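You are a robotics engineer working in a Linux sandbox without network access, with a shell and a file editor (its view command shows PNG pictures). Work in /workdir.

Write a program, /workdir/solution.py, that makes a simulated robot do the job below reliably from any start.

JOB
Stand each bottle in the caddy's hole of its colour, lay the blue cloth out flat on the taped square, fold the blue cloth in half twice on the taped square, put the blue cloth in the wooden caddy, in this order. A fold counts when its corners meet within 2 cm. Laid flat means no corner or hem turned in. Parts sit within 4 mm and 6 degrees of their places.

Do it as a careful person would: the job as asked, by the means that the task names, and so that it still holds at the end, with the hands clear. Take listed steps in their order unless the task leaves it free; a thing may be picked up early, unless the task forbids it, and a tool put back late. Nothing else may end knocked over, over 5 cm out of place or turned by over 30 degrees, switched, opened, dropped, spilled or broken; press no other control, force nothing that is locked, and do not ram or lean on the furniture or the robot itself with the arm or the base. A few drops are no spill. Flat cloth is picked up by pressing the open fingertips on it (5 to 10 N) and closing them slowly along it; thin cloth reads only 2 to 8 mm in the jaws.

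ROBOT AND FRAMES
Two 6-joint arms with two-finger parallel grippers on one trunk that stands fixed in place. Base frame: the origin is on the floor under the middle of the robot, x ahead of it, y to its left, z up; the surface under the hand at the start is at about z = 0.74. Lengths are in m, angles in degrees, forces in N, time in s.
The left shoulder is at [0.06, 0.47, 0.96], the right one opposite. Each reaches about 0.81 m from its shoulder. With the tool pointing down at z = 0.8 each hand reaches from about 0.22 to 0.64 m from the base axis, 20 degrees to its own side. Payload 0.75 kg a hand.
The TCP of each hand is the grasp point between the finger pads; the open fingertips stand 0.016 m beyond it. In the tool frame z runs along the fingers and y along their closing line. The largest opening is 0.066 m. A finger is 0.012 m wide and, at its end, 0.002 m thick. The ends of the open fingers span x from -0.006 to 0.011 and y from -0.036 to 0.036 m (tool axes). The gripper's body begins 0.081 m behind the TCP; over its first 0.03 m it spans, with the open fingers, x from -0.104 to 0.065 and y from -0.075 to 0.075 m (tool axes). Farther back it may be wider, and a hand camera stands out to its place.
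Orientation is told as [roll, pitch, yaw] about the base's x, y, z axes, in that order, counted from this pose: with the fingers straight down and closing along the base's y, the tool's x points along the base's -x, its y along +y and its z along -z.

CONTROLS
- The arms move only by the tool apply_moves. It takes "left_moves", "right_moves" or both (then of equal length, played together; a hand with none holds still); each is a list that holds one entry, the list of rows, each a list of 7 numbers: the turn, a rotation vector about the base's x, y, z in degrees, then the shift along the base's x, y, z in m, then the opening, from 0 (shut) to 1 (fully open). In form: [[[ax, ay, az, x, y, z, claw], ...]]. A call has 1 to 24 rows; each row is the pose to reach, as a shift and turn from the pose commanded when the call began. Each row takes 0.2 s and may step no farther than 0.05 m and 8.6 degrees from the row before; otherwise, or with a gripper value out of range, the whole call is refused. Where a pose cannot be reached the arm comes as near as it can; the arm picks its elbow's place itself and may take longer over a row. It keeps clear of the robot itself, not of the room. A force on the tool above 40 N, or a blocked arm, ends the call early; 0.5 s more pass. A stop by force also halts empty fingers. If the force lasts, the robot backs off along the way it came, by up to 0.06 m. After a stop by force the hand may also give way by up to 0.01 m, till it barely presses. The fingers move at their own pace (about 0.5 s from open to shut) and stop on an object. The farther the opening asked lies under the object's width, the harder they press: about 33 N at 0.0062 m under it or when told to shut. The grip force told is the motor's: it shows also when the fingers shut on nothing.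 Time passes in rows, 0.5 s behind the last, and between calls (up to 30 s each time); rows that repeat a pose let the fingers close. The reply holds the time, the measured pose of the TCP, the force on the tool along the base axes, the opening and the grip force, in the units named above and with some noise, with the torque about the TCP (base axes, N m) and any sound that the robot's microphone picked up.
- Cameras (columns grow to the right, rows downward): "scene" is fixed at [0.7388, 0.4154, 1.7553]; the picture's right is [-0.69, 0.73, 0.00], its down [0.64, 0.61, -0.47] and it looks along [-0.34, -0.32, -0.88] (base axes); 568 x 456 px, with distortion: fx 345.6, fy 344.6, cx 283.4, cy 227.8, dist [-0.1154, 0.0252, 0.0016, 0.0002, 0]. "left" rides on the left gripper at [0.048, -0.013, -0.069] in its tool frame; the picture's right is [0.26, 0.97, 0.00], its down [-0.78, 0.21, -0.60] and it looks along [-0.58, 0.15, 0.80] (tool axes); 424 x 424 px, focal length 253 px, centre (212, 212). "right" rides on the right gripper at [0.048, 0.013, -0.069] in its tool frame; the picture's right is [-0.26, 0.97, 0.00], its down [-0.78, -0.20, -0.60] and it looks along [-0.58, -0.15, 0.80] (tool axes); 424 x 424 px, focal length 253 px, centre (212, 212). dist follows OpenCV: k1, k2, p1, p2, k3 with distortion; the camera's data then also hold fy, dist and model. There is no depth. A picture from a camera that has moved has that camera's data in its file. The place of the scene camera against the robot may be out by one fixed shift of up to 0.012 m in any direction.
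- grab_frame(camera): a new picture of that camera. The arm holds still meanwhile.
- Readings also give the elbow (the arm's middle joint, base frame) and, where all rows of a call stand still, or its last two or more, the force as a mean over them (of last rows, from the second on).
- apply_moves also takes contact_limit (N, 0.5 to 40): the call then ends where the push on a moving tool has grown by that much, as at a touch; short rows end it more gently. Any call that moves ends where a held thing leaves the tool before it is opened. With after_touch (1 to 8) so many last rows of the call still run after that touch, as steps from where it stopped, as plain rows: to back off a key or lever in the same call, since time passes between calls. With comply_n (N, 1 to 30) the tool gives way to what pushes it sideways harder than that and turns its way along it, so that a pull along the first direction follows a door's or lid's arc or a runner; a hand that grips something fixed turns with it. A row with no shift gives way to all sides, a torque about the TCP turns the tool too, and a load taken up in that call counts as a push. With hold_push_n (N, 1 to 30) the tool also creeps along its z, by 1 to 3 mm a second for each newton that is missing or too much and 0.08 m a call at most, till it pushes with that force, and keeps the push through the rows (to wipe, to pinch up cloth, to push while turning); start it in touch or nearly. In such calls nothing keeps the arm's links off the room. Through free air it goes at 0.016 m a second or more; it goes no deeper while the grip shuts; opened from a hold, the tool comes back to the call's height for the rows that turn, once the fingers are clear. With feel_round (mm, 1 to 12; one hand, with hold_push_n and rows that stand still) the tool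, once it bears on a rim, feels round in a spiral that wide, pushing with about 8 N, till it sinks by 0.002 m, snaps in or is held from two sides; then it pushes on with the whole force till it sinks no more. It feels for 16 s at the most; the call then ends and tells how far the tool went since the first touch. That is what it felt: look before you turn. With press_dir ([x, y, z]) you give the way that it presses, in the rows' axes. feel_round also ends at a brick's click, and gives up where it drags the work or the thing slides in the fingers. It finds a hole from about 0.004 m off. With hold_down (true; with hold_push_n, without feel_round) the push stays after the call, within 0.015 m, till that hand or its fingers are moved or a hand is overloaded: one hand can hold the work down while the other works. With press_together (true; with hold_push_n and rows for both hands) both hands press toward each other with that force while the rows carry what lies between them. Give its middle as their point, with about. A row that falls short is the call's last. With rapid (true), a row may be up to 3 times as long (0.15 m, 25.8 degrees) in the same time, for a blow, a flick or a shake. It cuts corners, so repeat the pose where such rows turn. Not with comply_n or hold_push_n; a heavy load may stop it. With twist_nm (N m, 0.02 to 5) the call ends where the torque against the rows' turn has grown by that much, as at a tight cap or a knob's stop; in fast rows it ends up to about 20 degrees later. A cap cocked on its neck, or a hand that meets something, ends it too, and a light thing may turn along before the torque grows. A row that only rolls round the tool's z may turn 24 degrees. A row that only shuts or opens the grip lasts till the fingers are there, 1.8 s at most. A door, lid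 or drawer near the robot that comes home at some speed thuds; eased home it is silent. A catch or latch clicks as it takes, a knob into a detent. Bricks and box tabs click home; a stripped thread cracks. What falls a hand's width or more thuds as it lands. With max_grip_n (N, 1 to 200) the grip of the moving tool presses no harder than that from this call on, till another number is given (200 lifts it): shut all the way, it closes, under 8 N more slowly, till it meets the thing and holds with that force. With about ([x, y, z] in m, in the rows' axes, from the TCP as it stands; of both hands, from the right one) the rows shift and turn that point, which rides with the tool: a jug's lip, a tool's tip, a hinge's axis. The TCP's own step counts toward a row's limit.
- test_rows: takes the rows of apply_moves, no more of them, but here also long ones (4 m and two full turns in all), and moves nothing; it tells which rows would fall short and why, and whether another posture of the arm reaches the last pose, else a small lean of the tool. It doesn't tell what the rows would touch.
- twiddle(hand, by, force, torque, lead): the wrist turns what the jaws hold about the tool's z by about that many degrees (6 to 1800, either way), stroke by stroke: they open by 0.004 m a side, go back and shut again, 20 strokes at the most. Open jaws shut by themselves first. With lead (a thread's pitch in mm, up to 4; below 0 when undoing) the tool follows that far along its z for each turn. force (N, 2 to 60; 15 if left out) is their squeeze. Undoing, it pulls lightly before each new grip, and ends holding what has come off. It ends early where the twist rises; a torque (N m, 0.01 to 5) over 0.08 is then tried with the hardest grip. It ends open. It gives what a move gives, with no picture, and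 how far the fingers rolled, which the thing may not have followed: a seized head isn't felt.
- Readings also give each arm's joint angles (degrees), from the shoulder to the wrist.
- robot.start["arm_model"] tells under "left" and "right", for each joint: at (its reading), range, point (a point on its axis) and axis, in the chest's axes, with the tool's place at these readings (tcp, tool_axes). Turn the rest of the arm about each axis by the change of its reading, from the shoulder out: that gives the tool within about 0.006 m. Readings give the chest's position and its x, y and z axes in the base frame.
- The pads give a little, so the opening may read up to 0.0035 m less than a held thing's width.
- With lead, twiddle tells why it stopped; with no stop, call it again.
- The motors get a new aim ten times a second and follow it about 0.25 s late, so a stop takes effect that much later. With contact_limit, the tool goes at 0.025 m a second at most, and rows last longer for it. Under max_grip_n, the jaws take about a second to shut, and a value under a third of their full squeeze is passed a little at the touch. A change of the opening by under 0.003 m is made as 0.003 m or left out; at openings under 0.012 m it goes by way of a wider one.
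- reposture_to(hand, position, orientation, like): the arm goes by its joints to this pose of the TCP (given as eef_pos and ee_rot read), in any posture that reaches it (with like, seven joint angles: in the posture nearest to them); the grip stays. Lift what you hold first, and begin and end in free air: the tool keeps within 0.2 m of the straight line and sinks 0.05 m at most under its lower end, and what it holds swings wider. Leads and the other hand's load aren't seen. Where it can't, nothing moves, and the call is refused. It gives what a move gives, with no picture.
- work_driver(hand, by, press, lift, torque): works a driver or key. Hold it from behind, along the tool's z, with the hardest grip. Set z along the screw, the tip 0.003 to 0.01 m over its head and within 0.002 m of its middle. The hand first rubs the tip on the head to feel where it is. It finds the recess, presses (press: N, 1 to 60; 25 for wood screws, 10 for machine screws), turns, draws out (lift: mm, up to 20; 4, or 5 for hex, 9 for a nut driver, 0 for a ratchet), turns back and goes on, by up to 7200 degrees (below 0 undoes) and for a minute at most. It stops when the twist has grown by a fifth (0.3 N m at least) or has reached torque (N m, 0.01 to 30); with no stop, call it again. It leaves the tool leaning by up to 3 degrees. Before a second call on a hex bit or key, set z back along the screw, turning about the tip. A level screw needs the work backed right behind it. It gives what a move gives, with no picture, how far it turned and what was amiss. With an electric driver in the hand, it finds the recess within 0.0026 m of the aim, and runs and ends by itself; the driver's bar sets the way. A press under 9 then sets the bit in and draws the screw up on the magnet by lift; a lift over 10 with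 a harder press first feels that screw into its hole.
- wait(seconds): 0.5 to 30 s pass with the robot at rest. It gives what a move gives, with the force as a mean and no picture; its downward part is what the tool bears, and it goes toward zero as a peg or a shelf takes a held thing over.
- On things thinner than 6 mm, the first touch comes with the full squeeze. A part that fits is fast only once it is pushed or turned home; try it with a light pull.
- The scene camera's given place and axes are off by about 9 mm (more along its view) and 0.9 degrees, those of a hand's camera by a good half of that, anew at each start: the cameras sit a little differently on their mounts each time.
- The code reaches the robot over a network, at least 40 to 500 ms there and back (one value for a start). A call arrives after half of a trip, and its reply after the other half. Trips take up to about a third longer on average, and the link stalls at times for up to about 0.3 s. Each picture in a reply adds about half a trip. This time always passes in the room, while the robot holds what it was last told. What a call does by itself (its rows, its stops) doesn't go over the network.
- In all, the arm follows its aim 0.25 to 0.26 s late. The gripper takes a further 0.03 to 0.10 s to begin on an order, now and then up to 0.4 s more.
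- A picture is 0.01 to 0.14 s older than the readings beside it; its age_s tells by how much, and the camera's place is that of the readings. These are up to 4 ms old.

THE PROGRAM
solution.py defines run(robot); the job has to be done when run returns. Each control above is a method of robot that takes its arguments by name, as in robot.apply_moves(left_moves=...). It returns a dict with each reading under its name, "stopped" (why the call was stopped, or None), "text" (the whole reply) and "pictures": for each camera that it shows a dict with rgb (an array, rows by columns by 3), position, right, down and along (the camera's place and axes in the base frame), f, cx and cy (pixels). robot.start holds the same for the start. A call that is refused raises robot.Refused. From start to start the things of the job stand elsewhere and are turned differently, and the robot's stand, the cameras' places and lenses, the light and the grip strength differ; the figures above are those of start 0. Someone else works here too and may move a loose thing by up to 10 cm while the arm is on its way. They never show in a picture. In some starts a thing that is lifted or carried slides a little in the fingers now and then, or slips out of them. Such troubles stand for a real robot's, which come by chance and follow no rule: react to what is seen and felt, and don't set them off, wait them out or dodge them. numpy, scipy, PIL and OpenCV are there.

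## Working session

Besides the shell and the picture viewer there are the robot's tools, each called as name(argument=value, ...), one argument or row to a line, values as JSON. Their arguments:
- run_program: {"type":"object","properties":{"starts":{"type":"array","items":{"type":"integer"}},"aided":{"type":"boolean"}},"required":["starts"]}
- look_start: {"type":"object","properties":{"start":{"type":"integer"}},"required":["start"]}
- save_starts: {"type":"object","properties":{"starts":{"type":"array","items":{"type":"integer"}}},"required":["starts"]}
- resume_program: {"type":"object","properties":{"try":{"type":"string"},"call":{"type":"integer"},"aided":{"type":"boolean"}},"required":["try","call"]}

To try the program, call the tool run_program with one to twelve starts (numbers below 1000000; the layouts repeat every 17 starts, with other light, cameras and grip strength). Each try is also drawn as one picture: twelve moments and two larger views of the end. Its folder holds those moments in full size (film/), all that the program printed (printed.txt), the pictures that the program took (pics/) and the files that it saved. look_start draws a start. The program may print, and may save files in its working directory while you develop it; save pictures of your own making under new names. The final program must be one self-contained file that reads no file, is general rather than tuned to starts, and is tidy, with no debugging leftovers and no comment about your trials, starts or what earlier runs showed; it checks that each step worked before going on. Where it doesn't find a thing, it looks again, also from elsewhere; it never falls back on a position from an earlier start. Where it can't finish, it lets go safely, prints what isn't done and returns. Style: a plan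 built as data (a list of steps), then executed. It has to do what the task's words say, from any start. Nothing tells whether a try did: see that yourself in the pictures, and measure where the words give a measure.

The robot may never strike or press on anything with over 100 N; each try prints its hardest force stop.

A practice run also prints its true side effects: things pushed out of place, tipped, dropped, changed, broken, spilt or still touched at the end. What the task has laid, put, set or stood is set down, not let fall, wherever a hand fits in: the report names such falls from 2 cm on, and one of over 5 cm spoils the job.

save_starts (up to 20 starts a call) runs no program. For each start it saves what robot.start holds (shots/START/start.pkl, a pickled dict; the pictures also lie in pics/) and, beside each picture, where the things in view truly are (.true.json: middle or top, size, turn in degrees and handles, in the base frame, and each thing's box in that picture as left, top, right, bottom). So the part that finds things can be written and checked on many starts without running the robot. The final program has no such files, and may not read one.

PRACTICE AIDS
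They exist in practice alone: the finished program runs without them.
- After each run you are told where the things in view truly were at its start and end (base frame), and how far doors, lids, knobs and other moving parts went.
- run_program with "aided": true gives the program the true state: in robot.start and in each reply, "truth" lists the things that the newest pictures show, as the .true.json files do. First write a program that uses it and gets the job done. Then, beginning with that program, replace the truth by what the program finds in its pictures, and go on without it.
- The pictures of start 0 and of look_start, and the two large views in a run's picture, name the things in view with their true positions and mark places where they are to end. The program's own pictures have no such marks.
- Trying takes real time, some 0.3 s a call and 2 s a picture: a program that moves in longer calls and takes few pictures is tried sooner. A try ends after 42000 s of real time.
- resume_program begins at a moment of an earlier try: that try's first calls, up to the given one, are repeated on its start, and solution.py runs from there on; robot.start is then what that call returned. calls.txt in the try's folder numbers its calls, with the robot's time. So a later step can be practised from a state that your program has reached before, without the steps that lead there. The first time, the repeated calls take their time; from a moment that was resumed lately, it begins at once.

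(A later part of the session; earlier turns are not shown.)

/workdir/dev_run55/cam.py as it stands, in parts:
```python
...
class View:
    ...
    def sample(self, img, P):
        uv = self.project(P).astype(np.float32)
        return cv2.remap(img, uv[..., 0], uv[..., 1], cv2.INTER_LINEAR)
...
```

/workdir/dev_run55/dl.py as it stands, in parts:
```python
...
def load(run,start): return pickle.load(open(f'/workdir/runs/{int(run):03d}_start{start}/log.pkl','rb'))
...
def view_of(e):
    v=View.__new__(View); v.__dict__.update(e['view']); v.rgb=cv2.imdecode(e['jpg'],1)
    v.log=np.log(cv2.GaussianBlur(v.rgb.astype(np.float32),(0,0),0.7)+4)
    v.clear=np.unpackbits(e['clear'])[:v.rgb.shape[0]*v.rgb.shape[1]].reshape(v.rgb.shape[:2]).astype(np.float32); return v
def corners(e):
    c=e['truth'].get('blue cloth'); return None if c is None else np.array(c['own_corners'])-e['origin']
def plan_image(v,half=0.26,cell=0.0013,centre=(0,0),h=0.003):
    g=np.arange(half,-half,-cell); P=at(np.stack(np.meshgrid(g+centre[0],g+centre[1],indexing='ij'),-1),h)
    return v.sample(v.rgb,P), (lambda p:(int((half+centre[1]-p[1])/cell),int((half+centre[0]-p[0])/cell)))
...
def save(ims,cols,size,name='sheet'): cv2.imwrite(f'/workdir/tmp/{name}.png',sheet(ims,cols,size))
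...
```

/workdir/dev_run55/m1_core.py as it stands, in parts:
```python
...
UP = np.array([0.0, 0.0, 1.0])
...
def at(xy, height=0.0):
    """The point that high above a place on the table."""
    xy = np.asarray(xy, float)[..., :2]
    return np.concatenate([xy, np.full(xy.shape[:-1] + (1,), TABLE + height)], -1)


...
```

```bash
cd /workdir/dev; cat m6_plan.py; cat build.py; cat mock.py | head -90
```

```text
# ---------------------------------------------------------------- the plan

class Step(NamedTuple):
    """One part of the job. act is repeated till is_done sees its result; set_free tidies up after a mishap."""

    name: str
    is_done: Callable
    act: Callable
    set_free: Callable
    tries: int
    # Whether the step can only begin on what the one before it has left.
    builds_on_last: bool = False


def make_plan(rig):
    bottles = Bottles(rig)
    cloth = Cloth(rig, bottles)
    return [
        Step("find the taped square", rig.has_bearings, rig.get_bearings, rig.rest, 3),
        Step("stand each bottle in its hole", bottles.all_stand, bottles.stand_next, bottles.set_free, 20),
        Step("lay the cloth flat on the square", cloth.is_flat, cloth.flatten, cloth.set_free, 60),
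        Step("fold the cloth in half", cloth.is_halved, cloth.fold_once, cloth.set_free, 18, True),
        Step("fold the cloth in half again", cloth.is_quartered, cloth.fold_twice, cloth.set_free, 30, True),
        Step("put the cloth in the caddy", cloth.is_stowed, cloth.stow, cloth.set_free, 12, True),
        Step("take the hands clear", rig.is_resting, rig.rest, rig.rest, 2),
    ]


def execute(plan, mishaps, in_time):
    """Works through the plan, going back where an earlier result is lost; gives the steps left undone."""
    index, tries = 0, [0] * len(plan)
    while index < len(plan):
        step = plan[index]
        try:
            if step.is_done():
                say("DONE", step.name); SPY.save()  #dev
                index += 1
                continue
            if step.builds_on_last and not plan[index - 1].is_done():
                index -= 1
                continue
            if tries[index] >= step.tries or not in_time():
                break
            step.act()
        except mishaps as mishap:
            print(f"{step.name}: {mishap}")
            say("MISHAP", step.name, mishap)  #dev
            for _ in range(3):
                with suppress(*mishaps):
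                    step.set_free()
                    break
        tries[index] += 1
        if tries[index] > step.tries:
            break
    return plan[index:]


def run(robot):
    rig, mishaps = Rig(robot), (Trouble, robot.Refused)
    undone = execute(make_plan(rig), mishaps, lambda: rig.time < TIME_LIMIT)
    if undone:
        with suppress(*mishaps):
            rig.rest()
    print("Not done: " + "; ".join(step.name for step in undone) if undone else "All steps are done.")
import sys,glob,os,shutil
os.chdir('/workdir/dev')
parts=sorted(glob.glob('m[0-9]_*.py'))
if sys.argv[1:] and sys.argv[1]!='final': parts+=['devlog.py']+sys.argv[1:]
src='\n\n'.join(open(p).read().rstrip('\n')+'\n' for p in parts)
if sys.argv[1:]==['final']: src=''.join(l for l in src.splitlines(True) if not l.rstrip().endswith('#dev'))
compile(src,'solution.py','exec')
open('../solution.py','w').write(src); print(parts,len(src.split('\n')),'lines')
"""dry run of solution.py on a kinematic stand-in with drawn pictures: catches exceptions, refused rows and unreachable poses"""
import sys,pickle,os,inspect
import numpy as np, cv2
os.chdir('/workdir/tmp')
g={}; exec(compile(open('/workdir/solution.py').read(),'solution.py','exec'),g)
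from scipy.spatial.transform import Rotation as Ro
start=pickle.load(open('/workdir/runs/006_start0/calls.pkl','rb'))['start']
arms={h:g['Arm'](h,start,g['Calibration']()) for h in g['HANDS']}
O=np.array([0.432,0]); at=g['at']; CIRC=g['COMPASS']
COL=dict(white=(200,200,200),violet=(90,40,130),teal=(20,140,140),black=(30,30,30))
s=0.1345
SHAPES=dict(heap=[(.12,.25),(.22,.24),(.25,.36),(.13,.38)],mid=[(-.06,-.05),(.05,-.07),(.09,.06),(-.03,.08)],kite=[(.11,.17),(-.1,.0),(-.125,-.08),(-.04,-.1)],
  fold=[(.1,.156),(-.125,.016),(.015,-.21),(.1,-.156)],skew=[(-.15,-.12),(.11,-.16),(.15,.1),(-.11,.14)],flat=[(-s-.01,-s),(s-.01,-s),(s-.01,s),(-s-.01,s)],half=[(-s-.01,-s),(-.01,-s),(-.01,s),(-s-.01,s)],quarter=[(-s-.01,-s),(-.01,-s),(-.01,0),(-s-.01,0)],
  curl=[(-s-.01,-s+.025),(-s+.015,-s),(s-.01,-s),(s-.01,s),(-s-.01,s)],tray=[(-.022,-.417),(.112,-.417),(.112,-.283),(-.022,-.283)])
def rect(c,t,w,l): return [tuple(np.array(c)+a*w/2*g['along'](-t)+b*l/2*g['along'](90-t)) for a,b in ((-1,-1),(1,-1),(1,1),(-1,1))]
SHAPES.update(halfP=rect((-.015,.02),60,.13,.27),halfQ=rect((-.055,-.022),22,.1345,.269),quarter=rect((-.05,0),0,.138,.135),halfB=rect((-.055,-.022),22,.1445,.269))
class Mock:
    class Refused(Exception): pass
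    def __init__(s):
        s.start=start; s.t=0; s.cmd={h:a.told for h,a in arms.items()}; s.claw={h:1 for h in arms}; s.k=0; s.turned=False; s.held=None; s.shape='heap'; s.low=dict.fromkeys(arms,0); s.f=dict.fromkeys(arms,0)
        s.b={x['name'].split()[0]:np.r_[np.array(x['centre'][:2])-O,0] for x in start['truth'] if 'bottle' in x['name']}
    def tips(s,h): p,R=arms[h].forward(arms[h].q)[:2]; return p+R@g['TIP']-[*O,0.74]
    def reply(s,text=''):
        r=dict(t=round(s.t,1),stopped=None,text=text)
        for h,a in arms.items():
            p,R=a.forward(a.q)[:2]
            r.update({h+'_eef_pos':p,h+'_ee_rot':Ro.from_matrix(R@g['POINTING_DOWN']).as_euler('xyz',degrees=True),h+'_joint angles':np.insert(a.q,2,0),h+'_opening':max(0.033 if s.held and h=='right' else 0.0032,s.claw[h]*0.066),h+'_force':[0,0,s.f[h]],h+'_torque':[0,0,0],h+'_grip_force':10*(s.claw[h]<0.3)})
        return r
    def apply_moves(s,**k):
        text=''; stack=[f.function for f in inspect.stack(0)]
        for h,a in arms.items():
            if h+'_moves' not in k: continue
            rows=np.array(k[h+'_moves'][0]); assert len(rows)<=24; p0,R0=s.cmd[h]; p1,R1=p0,R0; n=len(rows)
            for row in rows:
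                p,R=p0+row[3:6],g['exp_rot'](np.radians(row[:3]))@R0
                f=3 if k.get('rapid') else 1
                assert g['dist'](p,p1)<=0.05*f and g['turn_between'](R,R1)<=8.6*f; p1,R1=p,R
                last=a.q; q,m=a.inverse(p,R,a.q+g['SAG']+g['FRICTION']*np.sign(0)); q=q-g['SAG']; FR=np.array([.2,1.0,.55,.15,.3,.25]); a.q=np.clip(a.q,q-FR,q+FR)
                if m>0.003: text=f'{h} out of reach {p} {q.round()}'
                if np.abs(a.q-last).max()>30*f: text=f'{h} jump {last.round()} {q.round()}'
                z=s.tips(h)[2]; s.f[h]=0
                if z<0:
                    pp,RR=a.forward(a.q)[:2]; a.q=a.inverse(pp-[0,0,z],RR,a.q)[0]; s.f[h]=3-400*z
                if h=='right':
                    t=s.tips(h)
                    if s.held and row[6]>0.6: s.b[s.held][2]=0.005; s.held=None
                    if s.held: s.b[s.held]=t-[0,0,0.046]
                    elif row[6]<0.3: s.held=next((c for c,b in s.b.items() if np.hypot(*(b-t)[:2])<0.01 and t[2]<0.07),None)
            s.cmd[h]=p,R; s.claw[h]=row[6]
        if 'trail' in stack: s.shape='kite'
        if ('spread' in stack and not {'take','approach','hang_taut'}&set(stack) and s.claw['left']>0.3 or 'let_go' in stack) and 'stand_next' not in stack:
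            for fn,shape in (('fetch','mid'),('open_up','fold'),('spread','curl' if s.shape=='fold' or s.shape=='curl' and not s.turned else 'flat'),('fold_once','halfQ' if getattr(s,'again',0) else 'halfB'),('fold_twice','quarter'),('stow','tray')):
                if fn in stack: s.shape=shape
        if s.shape=='halfB' and 'spread' in stack: s.again=1
        if 'approach' in stack: s.turned=s.shape in ('curl','flat')
        s.t+=0.2*n+0.7; return s.reply(text)
    def wait(s,seconds): s.t+=seconds; return s.reply()
    def grab_frame(s,camera):
        s.k+=1; s.t+=0.4; pic=dict(start['pictures'][camera])
        if camera!='scene':
            a=arms[camera]; p,R=a.forward(a.q)[:2]; Rc=R@a.mount[1]
            pic.update(position=p+R@a.mount[0],right=Rc[:,0],down=Rc[:,1],along=Rc[:,2])
        v=g['View'](pic); H,W=v.rgb.shape[:2]; P=v.hit(np.stack(np.meshgrid(np.arange(W*1.),np.arange(H*1.)),-1))
        im=np.full((H,W,3),120,np.uint8); x,y=np.abs(P[...,0]-0.432),np.abs(P[...,1])
        im[(x<.17)&(y<.19)&((x>.15)|(y>.17))]=(220,215,170)
        def fill(pts,col):
            pts=np.array(pts,float).reshape(-1,3)+[*O,0]
            if ((pts-v.p)@v.R[:,2]).min()>0.01: cv2.fillConvexPoly(im,cv2.convexHull((np.clip(v.project(pts),-3000,3000)*16).astype(np.int32)),col,cv2.LINE_AA,4)
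        Q=v.hit(np.stack(np.meshgrid(np.arange(W*1.),np.arange(H*1.)),-1),0.032); im[(np.abs(Q[...,0]-0.447)<.118)&(np.abs(Q[...,1]+.35)<.118)]=(200,160,100)
        for k,c in enumerate(('black','teal','violet','white')): fill(at([-0.0675,-0.35+(k-1.5)*0.0557]+0.0235*CIRC,0.032),COL[c]); fill(at([-0.0675,-0.35+(k-1.5)*0.0557]+0.019*CIRC,0.032),(70,60,50))
        m=np.zeros((H,W),np.uint8); sh=np.array(SHAPES[s.shape])+O; ins=np.ones((H,W),bool)
        for a_,b_ in zip(sh,np.roll(sh,-1,0)): ins&=((b_-a_)[0]*(P[...,1]-a_[1])-(b_-a_)[1]*(P[...,0]-a_[0]))>0
        im[ins]=(45,80,125)
        for c,b in sorted(s.b.items(),key=lambda e:-np.linalg.norm(e[1][:2]+O-v.p[:2])):
            fill([at(b[:2]+0.017*CIRC,z) for z in (b[2] if not (0.002<b[2]<0.032 and abs(b[0]+0.0675)<0.004) else 0.032,b[2]+0.066)],COL[c]); fill([at(b[:2]+0.0105*CIRC,b[2]+z) for z in (0.077,0.089)],(245,245,245)); fill([at(b[:2]+r*CIRC,b[2]+z) for r,z in ((0.004,0.09),(0.002,0.108))],(205,205,205))
        pic['rgb']=im
        sh=np.array(SHAPES[s.shape])+O
        if s.shape=='halfQ': sh=sh[[0,0,3,3]][[0,1,2,3]]
        truth=[x if x['name']!='blue cloth' else dict(x,own_corners=at(sh).tolist()) for x in start['truth']]
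        return dict(pictures={camera:pic},truth=truth,text='')
g['run'](Mock())
```

```bash
cd /workdir/dev; cat dl.py | head -60; for r in 33 35 41 51; do python3 t86.py $r | tr '\n' ' ' | sed -E 's/ +/ /g; s/ ([0-9]+ (! )*B@)/\n\1/g' | grep -E "^(54|63|79|90|96|110|101|107|92|82|78|62) " | cut -c1-420; done
```

```text
"""offline helpers: load logged views, make sheets"""
import pickle,sys,glob,os
os.chdir('/workdir/dev')
for _p in sorted(glob.glob('m[0-9]_*.py')): exec(compile(open(_p).read(),_p,'exec'))
from sheet import sheet
def say(*a):
    if VERBOSE: print(*a)
VERBOSE=bool(os.environ.get('V'))
np.set_printoptions(suppress=True,linewidth=200,precision=4)
def load(run,start): return pickle.load(open(f'/workdir/runs/{int(run):03d}_start{start}/log.pkl','rb'))
def starts(run): return sorted(int(d.split('start')[-1]) for d in glob.glob(f'/workdir/runs/{int(run):03d}_start*'))
def view_of(e):
    v=View.__new__(View); v.__dict__.update(e['view']); v.rgb=cv2.imdecode(e['jpg'],1)
    v.log=np.log(cv2.GaussianBlur(v.rgb.astype(np.float32),(0,0),0.7)+4)
    v.clear=np.unpackbits(e['clear'])[:v.rgb.shape[0]*v.rgb.shape[1]].reshape(v.rgb.shape[:2]).astype(np.float32); return v
def corners(e):
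    c=e['truth'].get('blue cloth'); return None if c is None else np.array(c['own_corners'])-e['origin']
def plan_image(v,half=0.26,cell=0.0013,centre=(0,0),h=0.003):
    g=np.arange(half,-half,-cell); P=at(np.stack(np.meshgrid(g+centre[0],g+centre[1],indexing='ij'),-1),h)
    return v.sample(v.rgb,P), (lambda p:(int((half+centre[1]-p[1])/cell),int((half+centre[0]-p[0])/cell)))
def draw(e,mode='raw',label='',marks=True):
    v=view_of(e); c=corners(e)
    if mode=='plan':
        im,px=plan_image(v); pts=[] if c is None else [px(v.hit(v.project(p),0.003)) for p in c]
    else:
        im=v.rgb; pts=[] if c is None else [tuple(int(x) for x in np.clip(v.project(p),-999,999)) for p in c]
    im=np.ascontiguousarray(im[...,::-1])
    if marks:
        for i,p in enumerate(pts): cv2.circle(im,p,3,[(0,0,255),(0,255,0),(0,255,255),(255,0,255)][i],1)
    if mode=='raw' and e['cam']!='scene': im=np.ascontiguousarray(im[::-1,::-1]) if False else im
    if mode=='zoom' and c is not None:
        m=np.mean(pts,0).astype(int); r=90 if e['cam']=='scene' else 150
        im=cv2.resize(cv2.getRectSubPix(im,(2*r,2*r),(float(m[0]),float(m[1]))),(400,400),interpolation=cv2.INTER_CUBIC)
    cv2.putText(im,f"{label} {e['n']} {e['tag']}",(4,22),0,0.7,(0,0,255),2); return im
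def draw_outline(es,label='',half=0.26,cell=0.0013,centre=(0,0),o=None):
    vs=[view_of(e) for e in es]; o=o or Outline(vs); im,px=plan_image(vs[0],half,cell,centre); im=np.ascontiguousarray(im[...,::-1])
    if len(vs)>1:
        im2=plan_image(vs[1],half,cell,centre)[0][...,::-1]; g=np.arange(half,-half,-cell); P=at(np.stack(np.meshgrid(g+centre[0],g+centre[1],indexing='ij'),-1))
        bad=vs[0].sample(vs[0].clear,P)<0.99; im[bad]=im2[bad]
    if o.found:
        for p,t in zip(o.points[::2],o.true_edge[::2]): cv2.circle(im,px(p),0,(255,255,255) if t else (0,0,255))
        for v in o.vertices:
            cv2.line(im,px(v.place),px(v.place+0.015*v.outward),(0,255,255),1); cv2.putText(im,f"{v.angle:.0f}/{v.unlike_corner:.1f}",px(v.place+0.03*v.outward+[0,0.03]),0,0.42,(0,255,255),1)
    c=corners(es[0])
    if c is not None:
        for i,p in enumerate(c): cv2.circle(im,px(p),3,[(0,0,255),(0,255,0),(0,160,255),(255,0,255)][i],1)
    cv2.putText(im,f"{label} {es[0]['n']} {es[0]['tag']}",(4,18),0,0.6,(0,0,255),2); return im
def save(ims,cols,size,name='sheet'): cv2.imwrite(f'/workdir/tmp/{name}.png',sheet(ims,cols,size))
if __name__=='__main__':
    # dl.py RUN starts|all tag[:mode],tag[:mode] cols size
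    run=sys.argv[1]; ss=starts(run) if sys.argv[2]=='all' else sys.argv[2].split(','); ims=[]
    for s in ss:
        L=load(run,s)
        for t in sys.argv[3].split(','):
            t,_,mode=t.partition(':'); es=[e for e in L if t=='all' or e['tag']==t or (t.endswith('*') and e['tag'].startswith(t[:-1]))]
            ims+=[draw(e,mode or 'raw',f's{s}') for e in es] or [np.zeros((9,9,3),np.uint8)]
    save(ims,int(sys.argv[4]),int(sys.argv[5]))
54 ! B@180 9 fe 32 O t 45 S 96 S 98 FLAT@375 F1[223] (9) F2[242] ((245)) O t 51 S ! 50 S 96 S ! 95 S ! 96 S ! 93 S 97 S ! 44 O t 52 S 96 S 98 S 96 S 83 O t 52 S 92 S 93 S 95
62 ! B@173 6 fe 19 O t ! 36 O t 52 O t 53 O t 46 O t 55 S 96 S 95 S 60 O t t 33 O t 56 S 96 FLAT@825 F1[500] (9) F2[519] ! 47 F2[534] ((55)) O t 54 S 96 S 81 S 98 S 98 FLAT@1123 F1[681] (10) F2[702] ! 46 F2[715] ! 45
63 B@159 23 fe 26 O t 50 S 95 S 86 S 98 FLAT@364 F1[227] (25) F2[248] ! 49 F2[265] ((39)) O t 55 S 58 S 61 S 59 S 62 O t 82 S ! 36 O t 70 S ! 71 O t ! 76 O t 49 O t ! 62 O t 44 S 29 
78 ! ! B@194 10 fe 27 O t 65 O t 98 FLAT@362 98 98 F1[240] (12) F2[262] ! 48 F2[293] ((36)) | O ! 24 O ! 16 O ! 23 fe 12 O t t 49 O t 42 O t 51 S 61 S 83 S 79 S 97 FLAT@1099 97 95 95 95 96 96 S 98 97 98 98 98 F1[793] (18) F2[813] ((33)) STOW END30 |
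79 B@157 6 fe 18 O t t 56 O t 47 O t 52 O t t 36 O t 43 O t 59 O ! 64 O t 46 O t 66 S 93 FLAT@914 93 94 94 S 80 S 94 S 79 O t 48 O t 45 S 95 FLAT@1266 ! 96 96 96
82 B@153 9 fe 27 O ! 34 O t 44 S 45 S ! 45 S ! 45 S ! 45 O t ! 33 O t 49 S 75 S ! 75 S ! 75 S ! 75 O t 48 O t 51 S 94 FLAT@748 94 S 85 S 98 FLAT@824 97 96 95 93 S 97 97 98 F1[583] (12) F2[603] ((19)) STOW END15 | 5 fe 18 O ! 19 O t 79 S 95 FLAT@1307 95 96 96 96 F1[808] (27) F2[827] ! 49 F2[853] ! 49 F2[882] ! 49 F2[909] ((55)) |
90 ! B@320 37 fe 23 O t 87 S 86 S 65 S 83 S 82 O t 63 O t 43 O t 63 O t 37 O t 40 O t 66
92 ! B@204 5 fe 19 O t ! 44 O t 67 S 98 u 98 u 97 u 97 S 97 S 97 S 85 O t t 91 S 96 S 97 FLAT@887 F1[458] (9) F2[479] ((15)) STOW END11 | 5 fe 22 O t t 45
96 ! B@190 6 fe 20 O t t 32 O t 70 S 82 S 92 S 85 S 77 O t 53 O t 75 O t 50 O t 48 O t 50 O t 45 O t 45 O t 47
101 ! B@179 8 fe 21 O t 45 S 94 S 95 S 95 S 94 S 95 S 97 u 97 FLAT@584 F1[330] (6) F2[349] ((20)) STOW ! END20 25 STOW ! END20 | 25 O t t t t 51 S 47 O t 52 S 95 S 92 O t 43 O t t t t 50
107 ! ! B@194 14 fe 19 O t 64 S ! 63 S ! 63 S ! 63 S ! 63 O t 59 O t 46 O t 32 O t t 71 S 95 S 97 u 97 u 97 S 96 S 96 S 96 u 97 u 97 FLAT@952 F1[541] (10) F2[562] ((29)) END29 26 STOW END45 6 END45 | 6 fe 26 O t 66
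110 ! ! B@233 8 fe 25 O t 47 O t 64 O t 46 S 92 S 85 S 84 S 85 O t 63 O t 48 S 43 O t 51 O t 46 S ! 48 S 33 O t 41
```

```bash
cd /workdir/dev; python3 - <<'E'
from dl import *
ims=[]
for r,s in (('41','90'),('41','96'),('51','110'),('35','79'),('33','63')):
    L=load(r,s); es=[(a,b) for a,b in zip(L,L[1:]) if a['tag']=='surveyl']
    if r=='33': es=es[-12:]
    elif r=='35': es=es[-12:]
    else: es=es[2:14]
    es=(es+[None]*12)[:12]
    for p in es:
        if p is None: ims.append(np.zeros((9,9,3),np.uint8)); continue
        v=view_of(p[0]); im,px=plan_image(v,0.23,0.0012); im=np.ascontiguousarray(im[...,::-1])
        v2=view_of(p[1]); im2=plan_image(v2,0.23,0.0012)[0][...,::-1]; g=np.arange(0.23,-0.23,-0.0012); P=at(np.stack(np.meshgrid(g,g,indexing='ij'),-1))
        bad=v.sample(v.clear,P)<0.99; im[bad]=im2[bad]
        im=cv2.convertScaleAbs(im,alpha=1.4)
        for i,c in enumerate(corners(p[0])): cv2.circle(im,px(c),4,[(0,0,255),(0,255,0),(0,255,255),(255,0,255)][i],2)
        cv2.putText(im,f"{s} {p[0]['n']}",(4,22),0,0.8,(0,0,255),2); ims.append(im)
save(ims,8,250)
E
```

```text
(no output)
```

View /workdir/tmp/sheet.png

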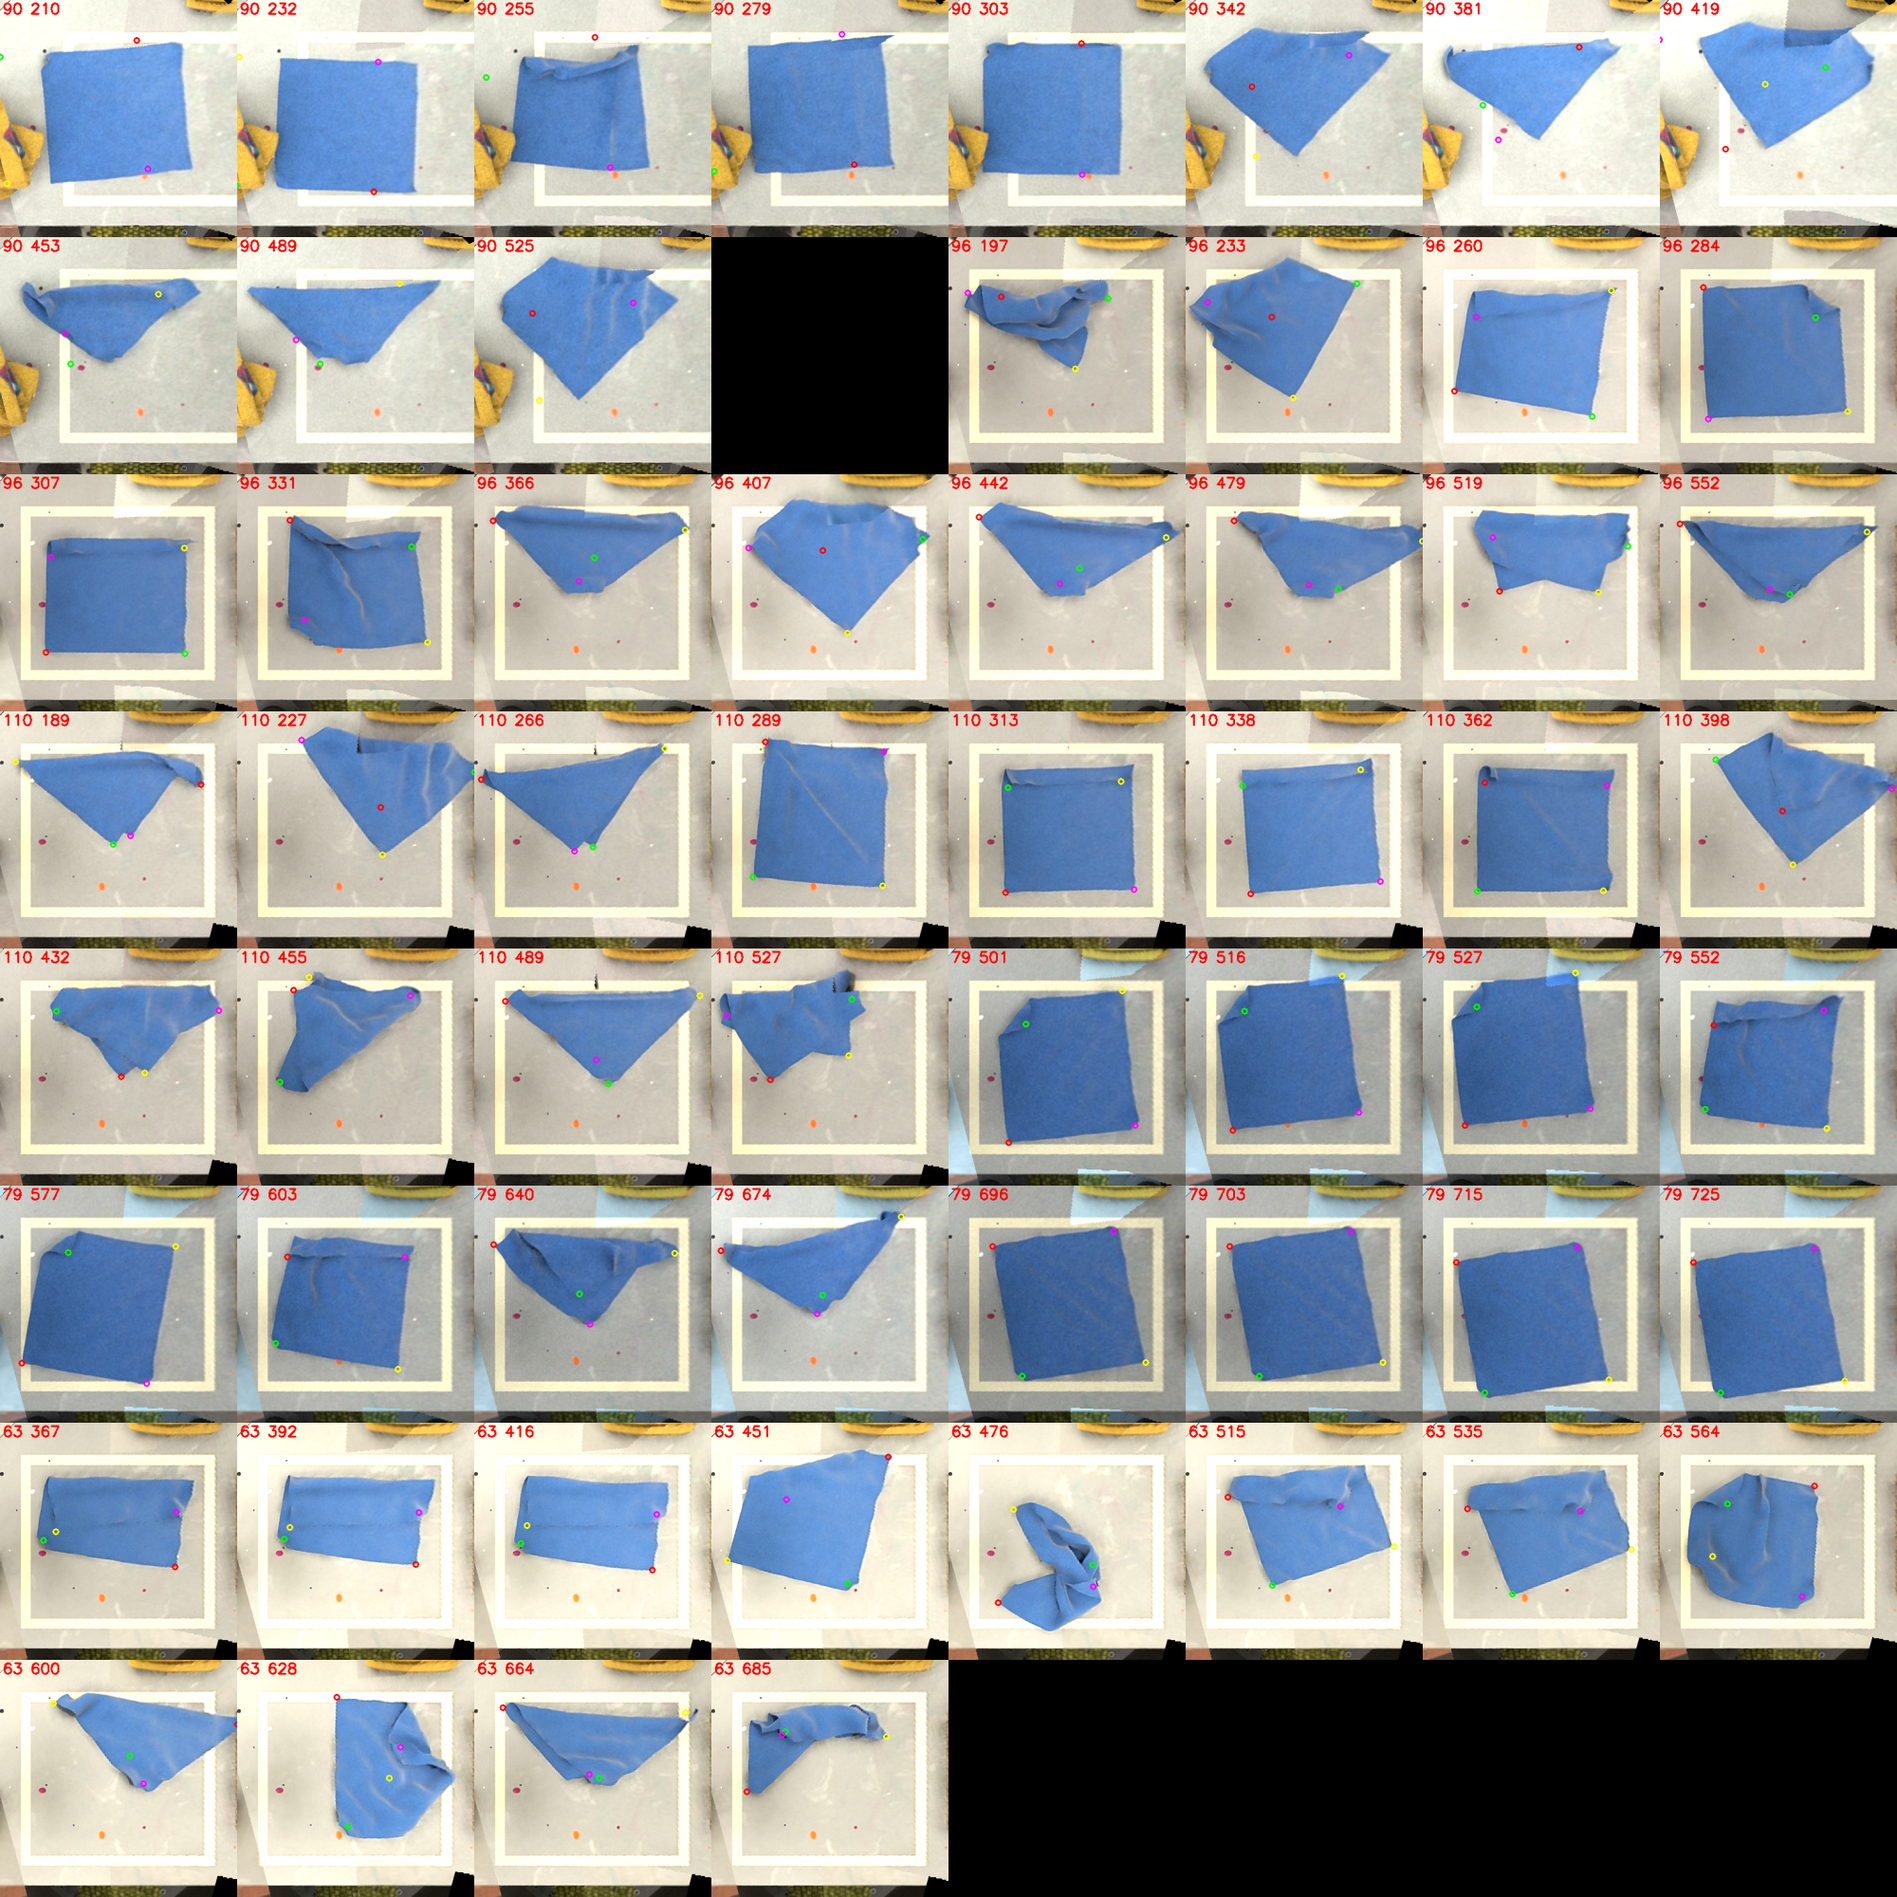

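```bash
cd /workdir/dev; cat > t121.py <<'E'
import re,glob,sys,ast,numpy as np
from collections import Counter
C=Counter(); rows=[]
for run in sys.argv[1].split(','):
  for f in sorted(glob.glob(f'/workdir/runs/{int(run):03d}_start*/out.txt')):
    s=f.split('start')[1].split('/')[0]
    if s=='90': continue
    prev=None; cur=None
    for l in open(f):
        m=re.match(r'\[(\d+) t=([\d.]+)\] (.*)',l)
        if not m: continue
        b=m[3]
        if b.startswith('SURVEY'):
            T=np.array(ast.literal_eval(re.search(r'\[\[.*?\]\]',b)[0]))/1000; cur=dict(n=m[1],T=T,hems=[],area=float(re.search(r'area ([\d.]+)',b)[1]),prev=prev)
        elif b.strip().startswith('hem') and cur:
            v=[float(x) for x in re.findall(r'-?\d+\.\d*',b)[:5]]; a,c=np.array(v[1:3]),np.array(v[3:5])
            da,dc=np.linalg.norm(T[:,:2]-a,axis=1),np.linalg.norm(T[:,:2]-c,axis=1)
            true=any(da[i]<0.03 and dc[j]<0.03 and (i-j)%2 for i in range(4) for j in range(4))
            cur['hems'].append((v[0],a,c,true,'None' not in b))
        elif b.startswith(('OPEN UP','SPREAD','FETCH','FOLD','STOW','UNCURL')):
            act=b.split()[0]
            if cur and cur['prev']=='OPEN' and cur['area']>0.42 and cur['area']<0.9:
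                th=[h for h in cur['hems'] if h[3]]
                k='spread' if act=='SPREAD' else 'true-infeasible' if th else 'false-only' if cur['hems'] else 'none'
                if act=='SPREAD' and th and not any(h[4] for h in th): k='spread-false-while-true-infeasible'
                if act=='SPREAD' and not th: k='spread-false'
                C[k]+=1
                if 'infeasible' in k: print(run,s,cur['n'],k[:6],cur['area'],[(h[0],(h[1]*1000).round().astype(int).tolist(),(h[2]*1000).round().astype(int).tolist()) for h in th])
            elif cur and cur['prev']=='OPEN' and cur['area']<=0.42: C['small']+=1
            prev=act; cur=None
print(C)
E
python3 t121.py 41,51,55
```

```text
41 89 211 true-i 0.53 [(4.5, [-37, 89], [111, -74]), (4.6, [57, 188], [111, -74])]
41 89 226 true-i 0.54 [(5.2, [-35, 80], [109, -89]), (7.0, [56, 170], [109, -89])]
41 91 186 true-i 0.47 [(7.1, [-27, 74], [61, -113])]
41 91 220 true-i 0.68 [(4.2, [142, 60], [-61, -47]), (4.5, [174, 53], [-61, -47])]
41 91 258 true-i 0.46 [(6.1, [-33, 14], [165, -119])]
41 92 178 true-i 0.44 [(5.4, [81, -93], [-53, 95])]
41 94 509 true-i 0.51 [(3.4, [132, 139], [-20, -43]), (6.7, [-20, -43], [130, -182]), (7.4, [-20, -43], [155, -176])]
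41 95 177 true-i 0.44 [(5.0, [-21, -26], [80, -227])]
41 96 234 spread 0.7 [(2.2, [-82, 21], [141, -102])]
41 96 408 true-i 0.75 [(3.5, [91, 152], [-75, -39]), (4.9, [-75, -39], [108, -177])]
41 96 480 true-i 0.48 [(6.9, [-5, 13], [98, -225])]
41 96 520 true-i 0.5 [(5.2, [4, 80], [83, -161])]
41 96 553 true-i 0.45 [(7.3, [136, 184], [-19, -9]), (7.4, [-19, -9], [94, -155])]
41 97 195 true-i 0.47 [(7.0, [70, 142], [-36, -21])]
41 98 196 true-i 0.63 [(2.2, [144, 35], [-91, -58])]
41 98 209 true-i 0.68 [(2.5, [113, 53], [-118, -47])]
51 102 524 true-i 0.5 [(5.9, [127, 22], [-65, -113])]
51 105 159 true-i 0.68 [(2.0, [135, 125], [-68, -49]), (3.5, [-68, -49], [109, -226])]
51 105 194 true-i 0.46 [(5.7, [159, 119], [-35, -11])]
51 107 181 spread 0.64 [(5.2, [-67, 18], [166, -64])]
51 107 243 true-i 0.59 [(3.8, [-68, -62], [139, -141]), (6.5, [-68, -62], [171, -115])]
51 107 280 true-i 0.46 [(6.8, [-10, -49], [129, -197]), (7.2, [147, 169], [-6, 28])]
51 108 226 true-i 0.45 [(3.2, [-50, 40], [151, -114]), (6.7, [140, 177], [-50, 40])]
51 108 503 true-i 0.44 [(5.3, [-32, 9], [132, -166])]
51 110 190 true-i 0.47 [(3.6, [133, 196], [-28, 11])]
51 110 228 true-i 0.64 [(2.6, [175, 101], [-48, -54]), (4.6, [-48, -54], [103, -229]), (6.3, [-48, -54], [128, -228])]
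51 110 399 true-i 0.63 [(3.1, [134, 120], [-68, -30]), (3.7, [-68, -30], [95, -229])]
51 110 490 true-i 0.51 [(6.6, [138, 161], [-28, -35]), (7.4, [-28, -35], [143, -201])]
51 113 599 true-i 0.51 [(3.9, [150, 184], [-17, -10]), (4.9, [150, 184], [-16, -26])]
51 113 635 true-i 0.49 [(3.5, [180, 70], [-19, -81])]
55 115 345 spread 0.49 [(6.9, [105, 87], [-4, -81])]
55 118 184 true-i 0.48 [(6.3, [-28, -23], [116, -199]), (7.2, [139, 162], [-25, 30])]
55 118 219 true-i 0.7 [(4.3, [167, 24], [-71, -76])]
55 118 632 spread 0.46 [(4.2, [105, 114], [11, -114])]
55 122 321 true-i 0.45 [(6.8, [138, 170], [-4, 21])]
55 122 442 true-i 0.66 [(4.1, [-61, 108], [120, -91]), (7.0, [145, 194], [-61, 108]), (7.3, [200, -9], [145, 194])]
55 122 539 true-i 0.63 [(6.3, [159, 90], [-56, -23])]
55 123 182 true-i 0.62 [(2.6, [-79, -33], [99, -219]), (2.7, [132, 135], [-79, -33])]
55 130 561 true-i 0.49 [(2.8, [125, 195], [-40, -17]), (3.7, [-40, -17], [134, -168]), (7.4, [125, 195], [-10, 37])]
55 130 603 true-i 0.6 [(2.8, [-37, 12], [181, -115]), (3.0, [109, 218], [-37, 12])]
55 130 646 true-i 0.48 [(5.7, [135, 173], [-23, 21]), (6.2, [-25, -8], [112, -179]), (7.0, [135, 173], [-25, -8]), (7.5, [-23, 21], [112, -179])]
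Counter({'spread': 75, 'small': 48, 'true-infeasible': 37, 'false-only': 6, 'none': 6, 'spread-false-while-true-infeasible': 4})
```

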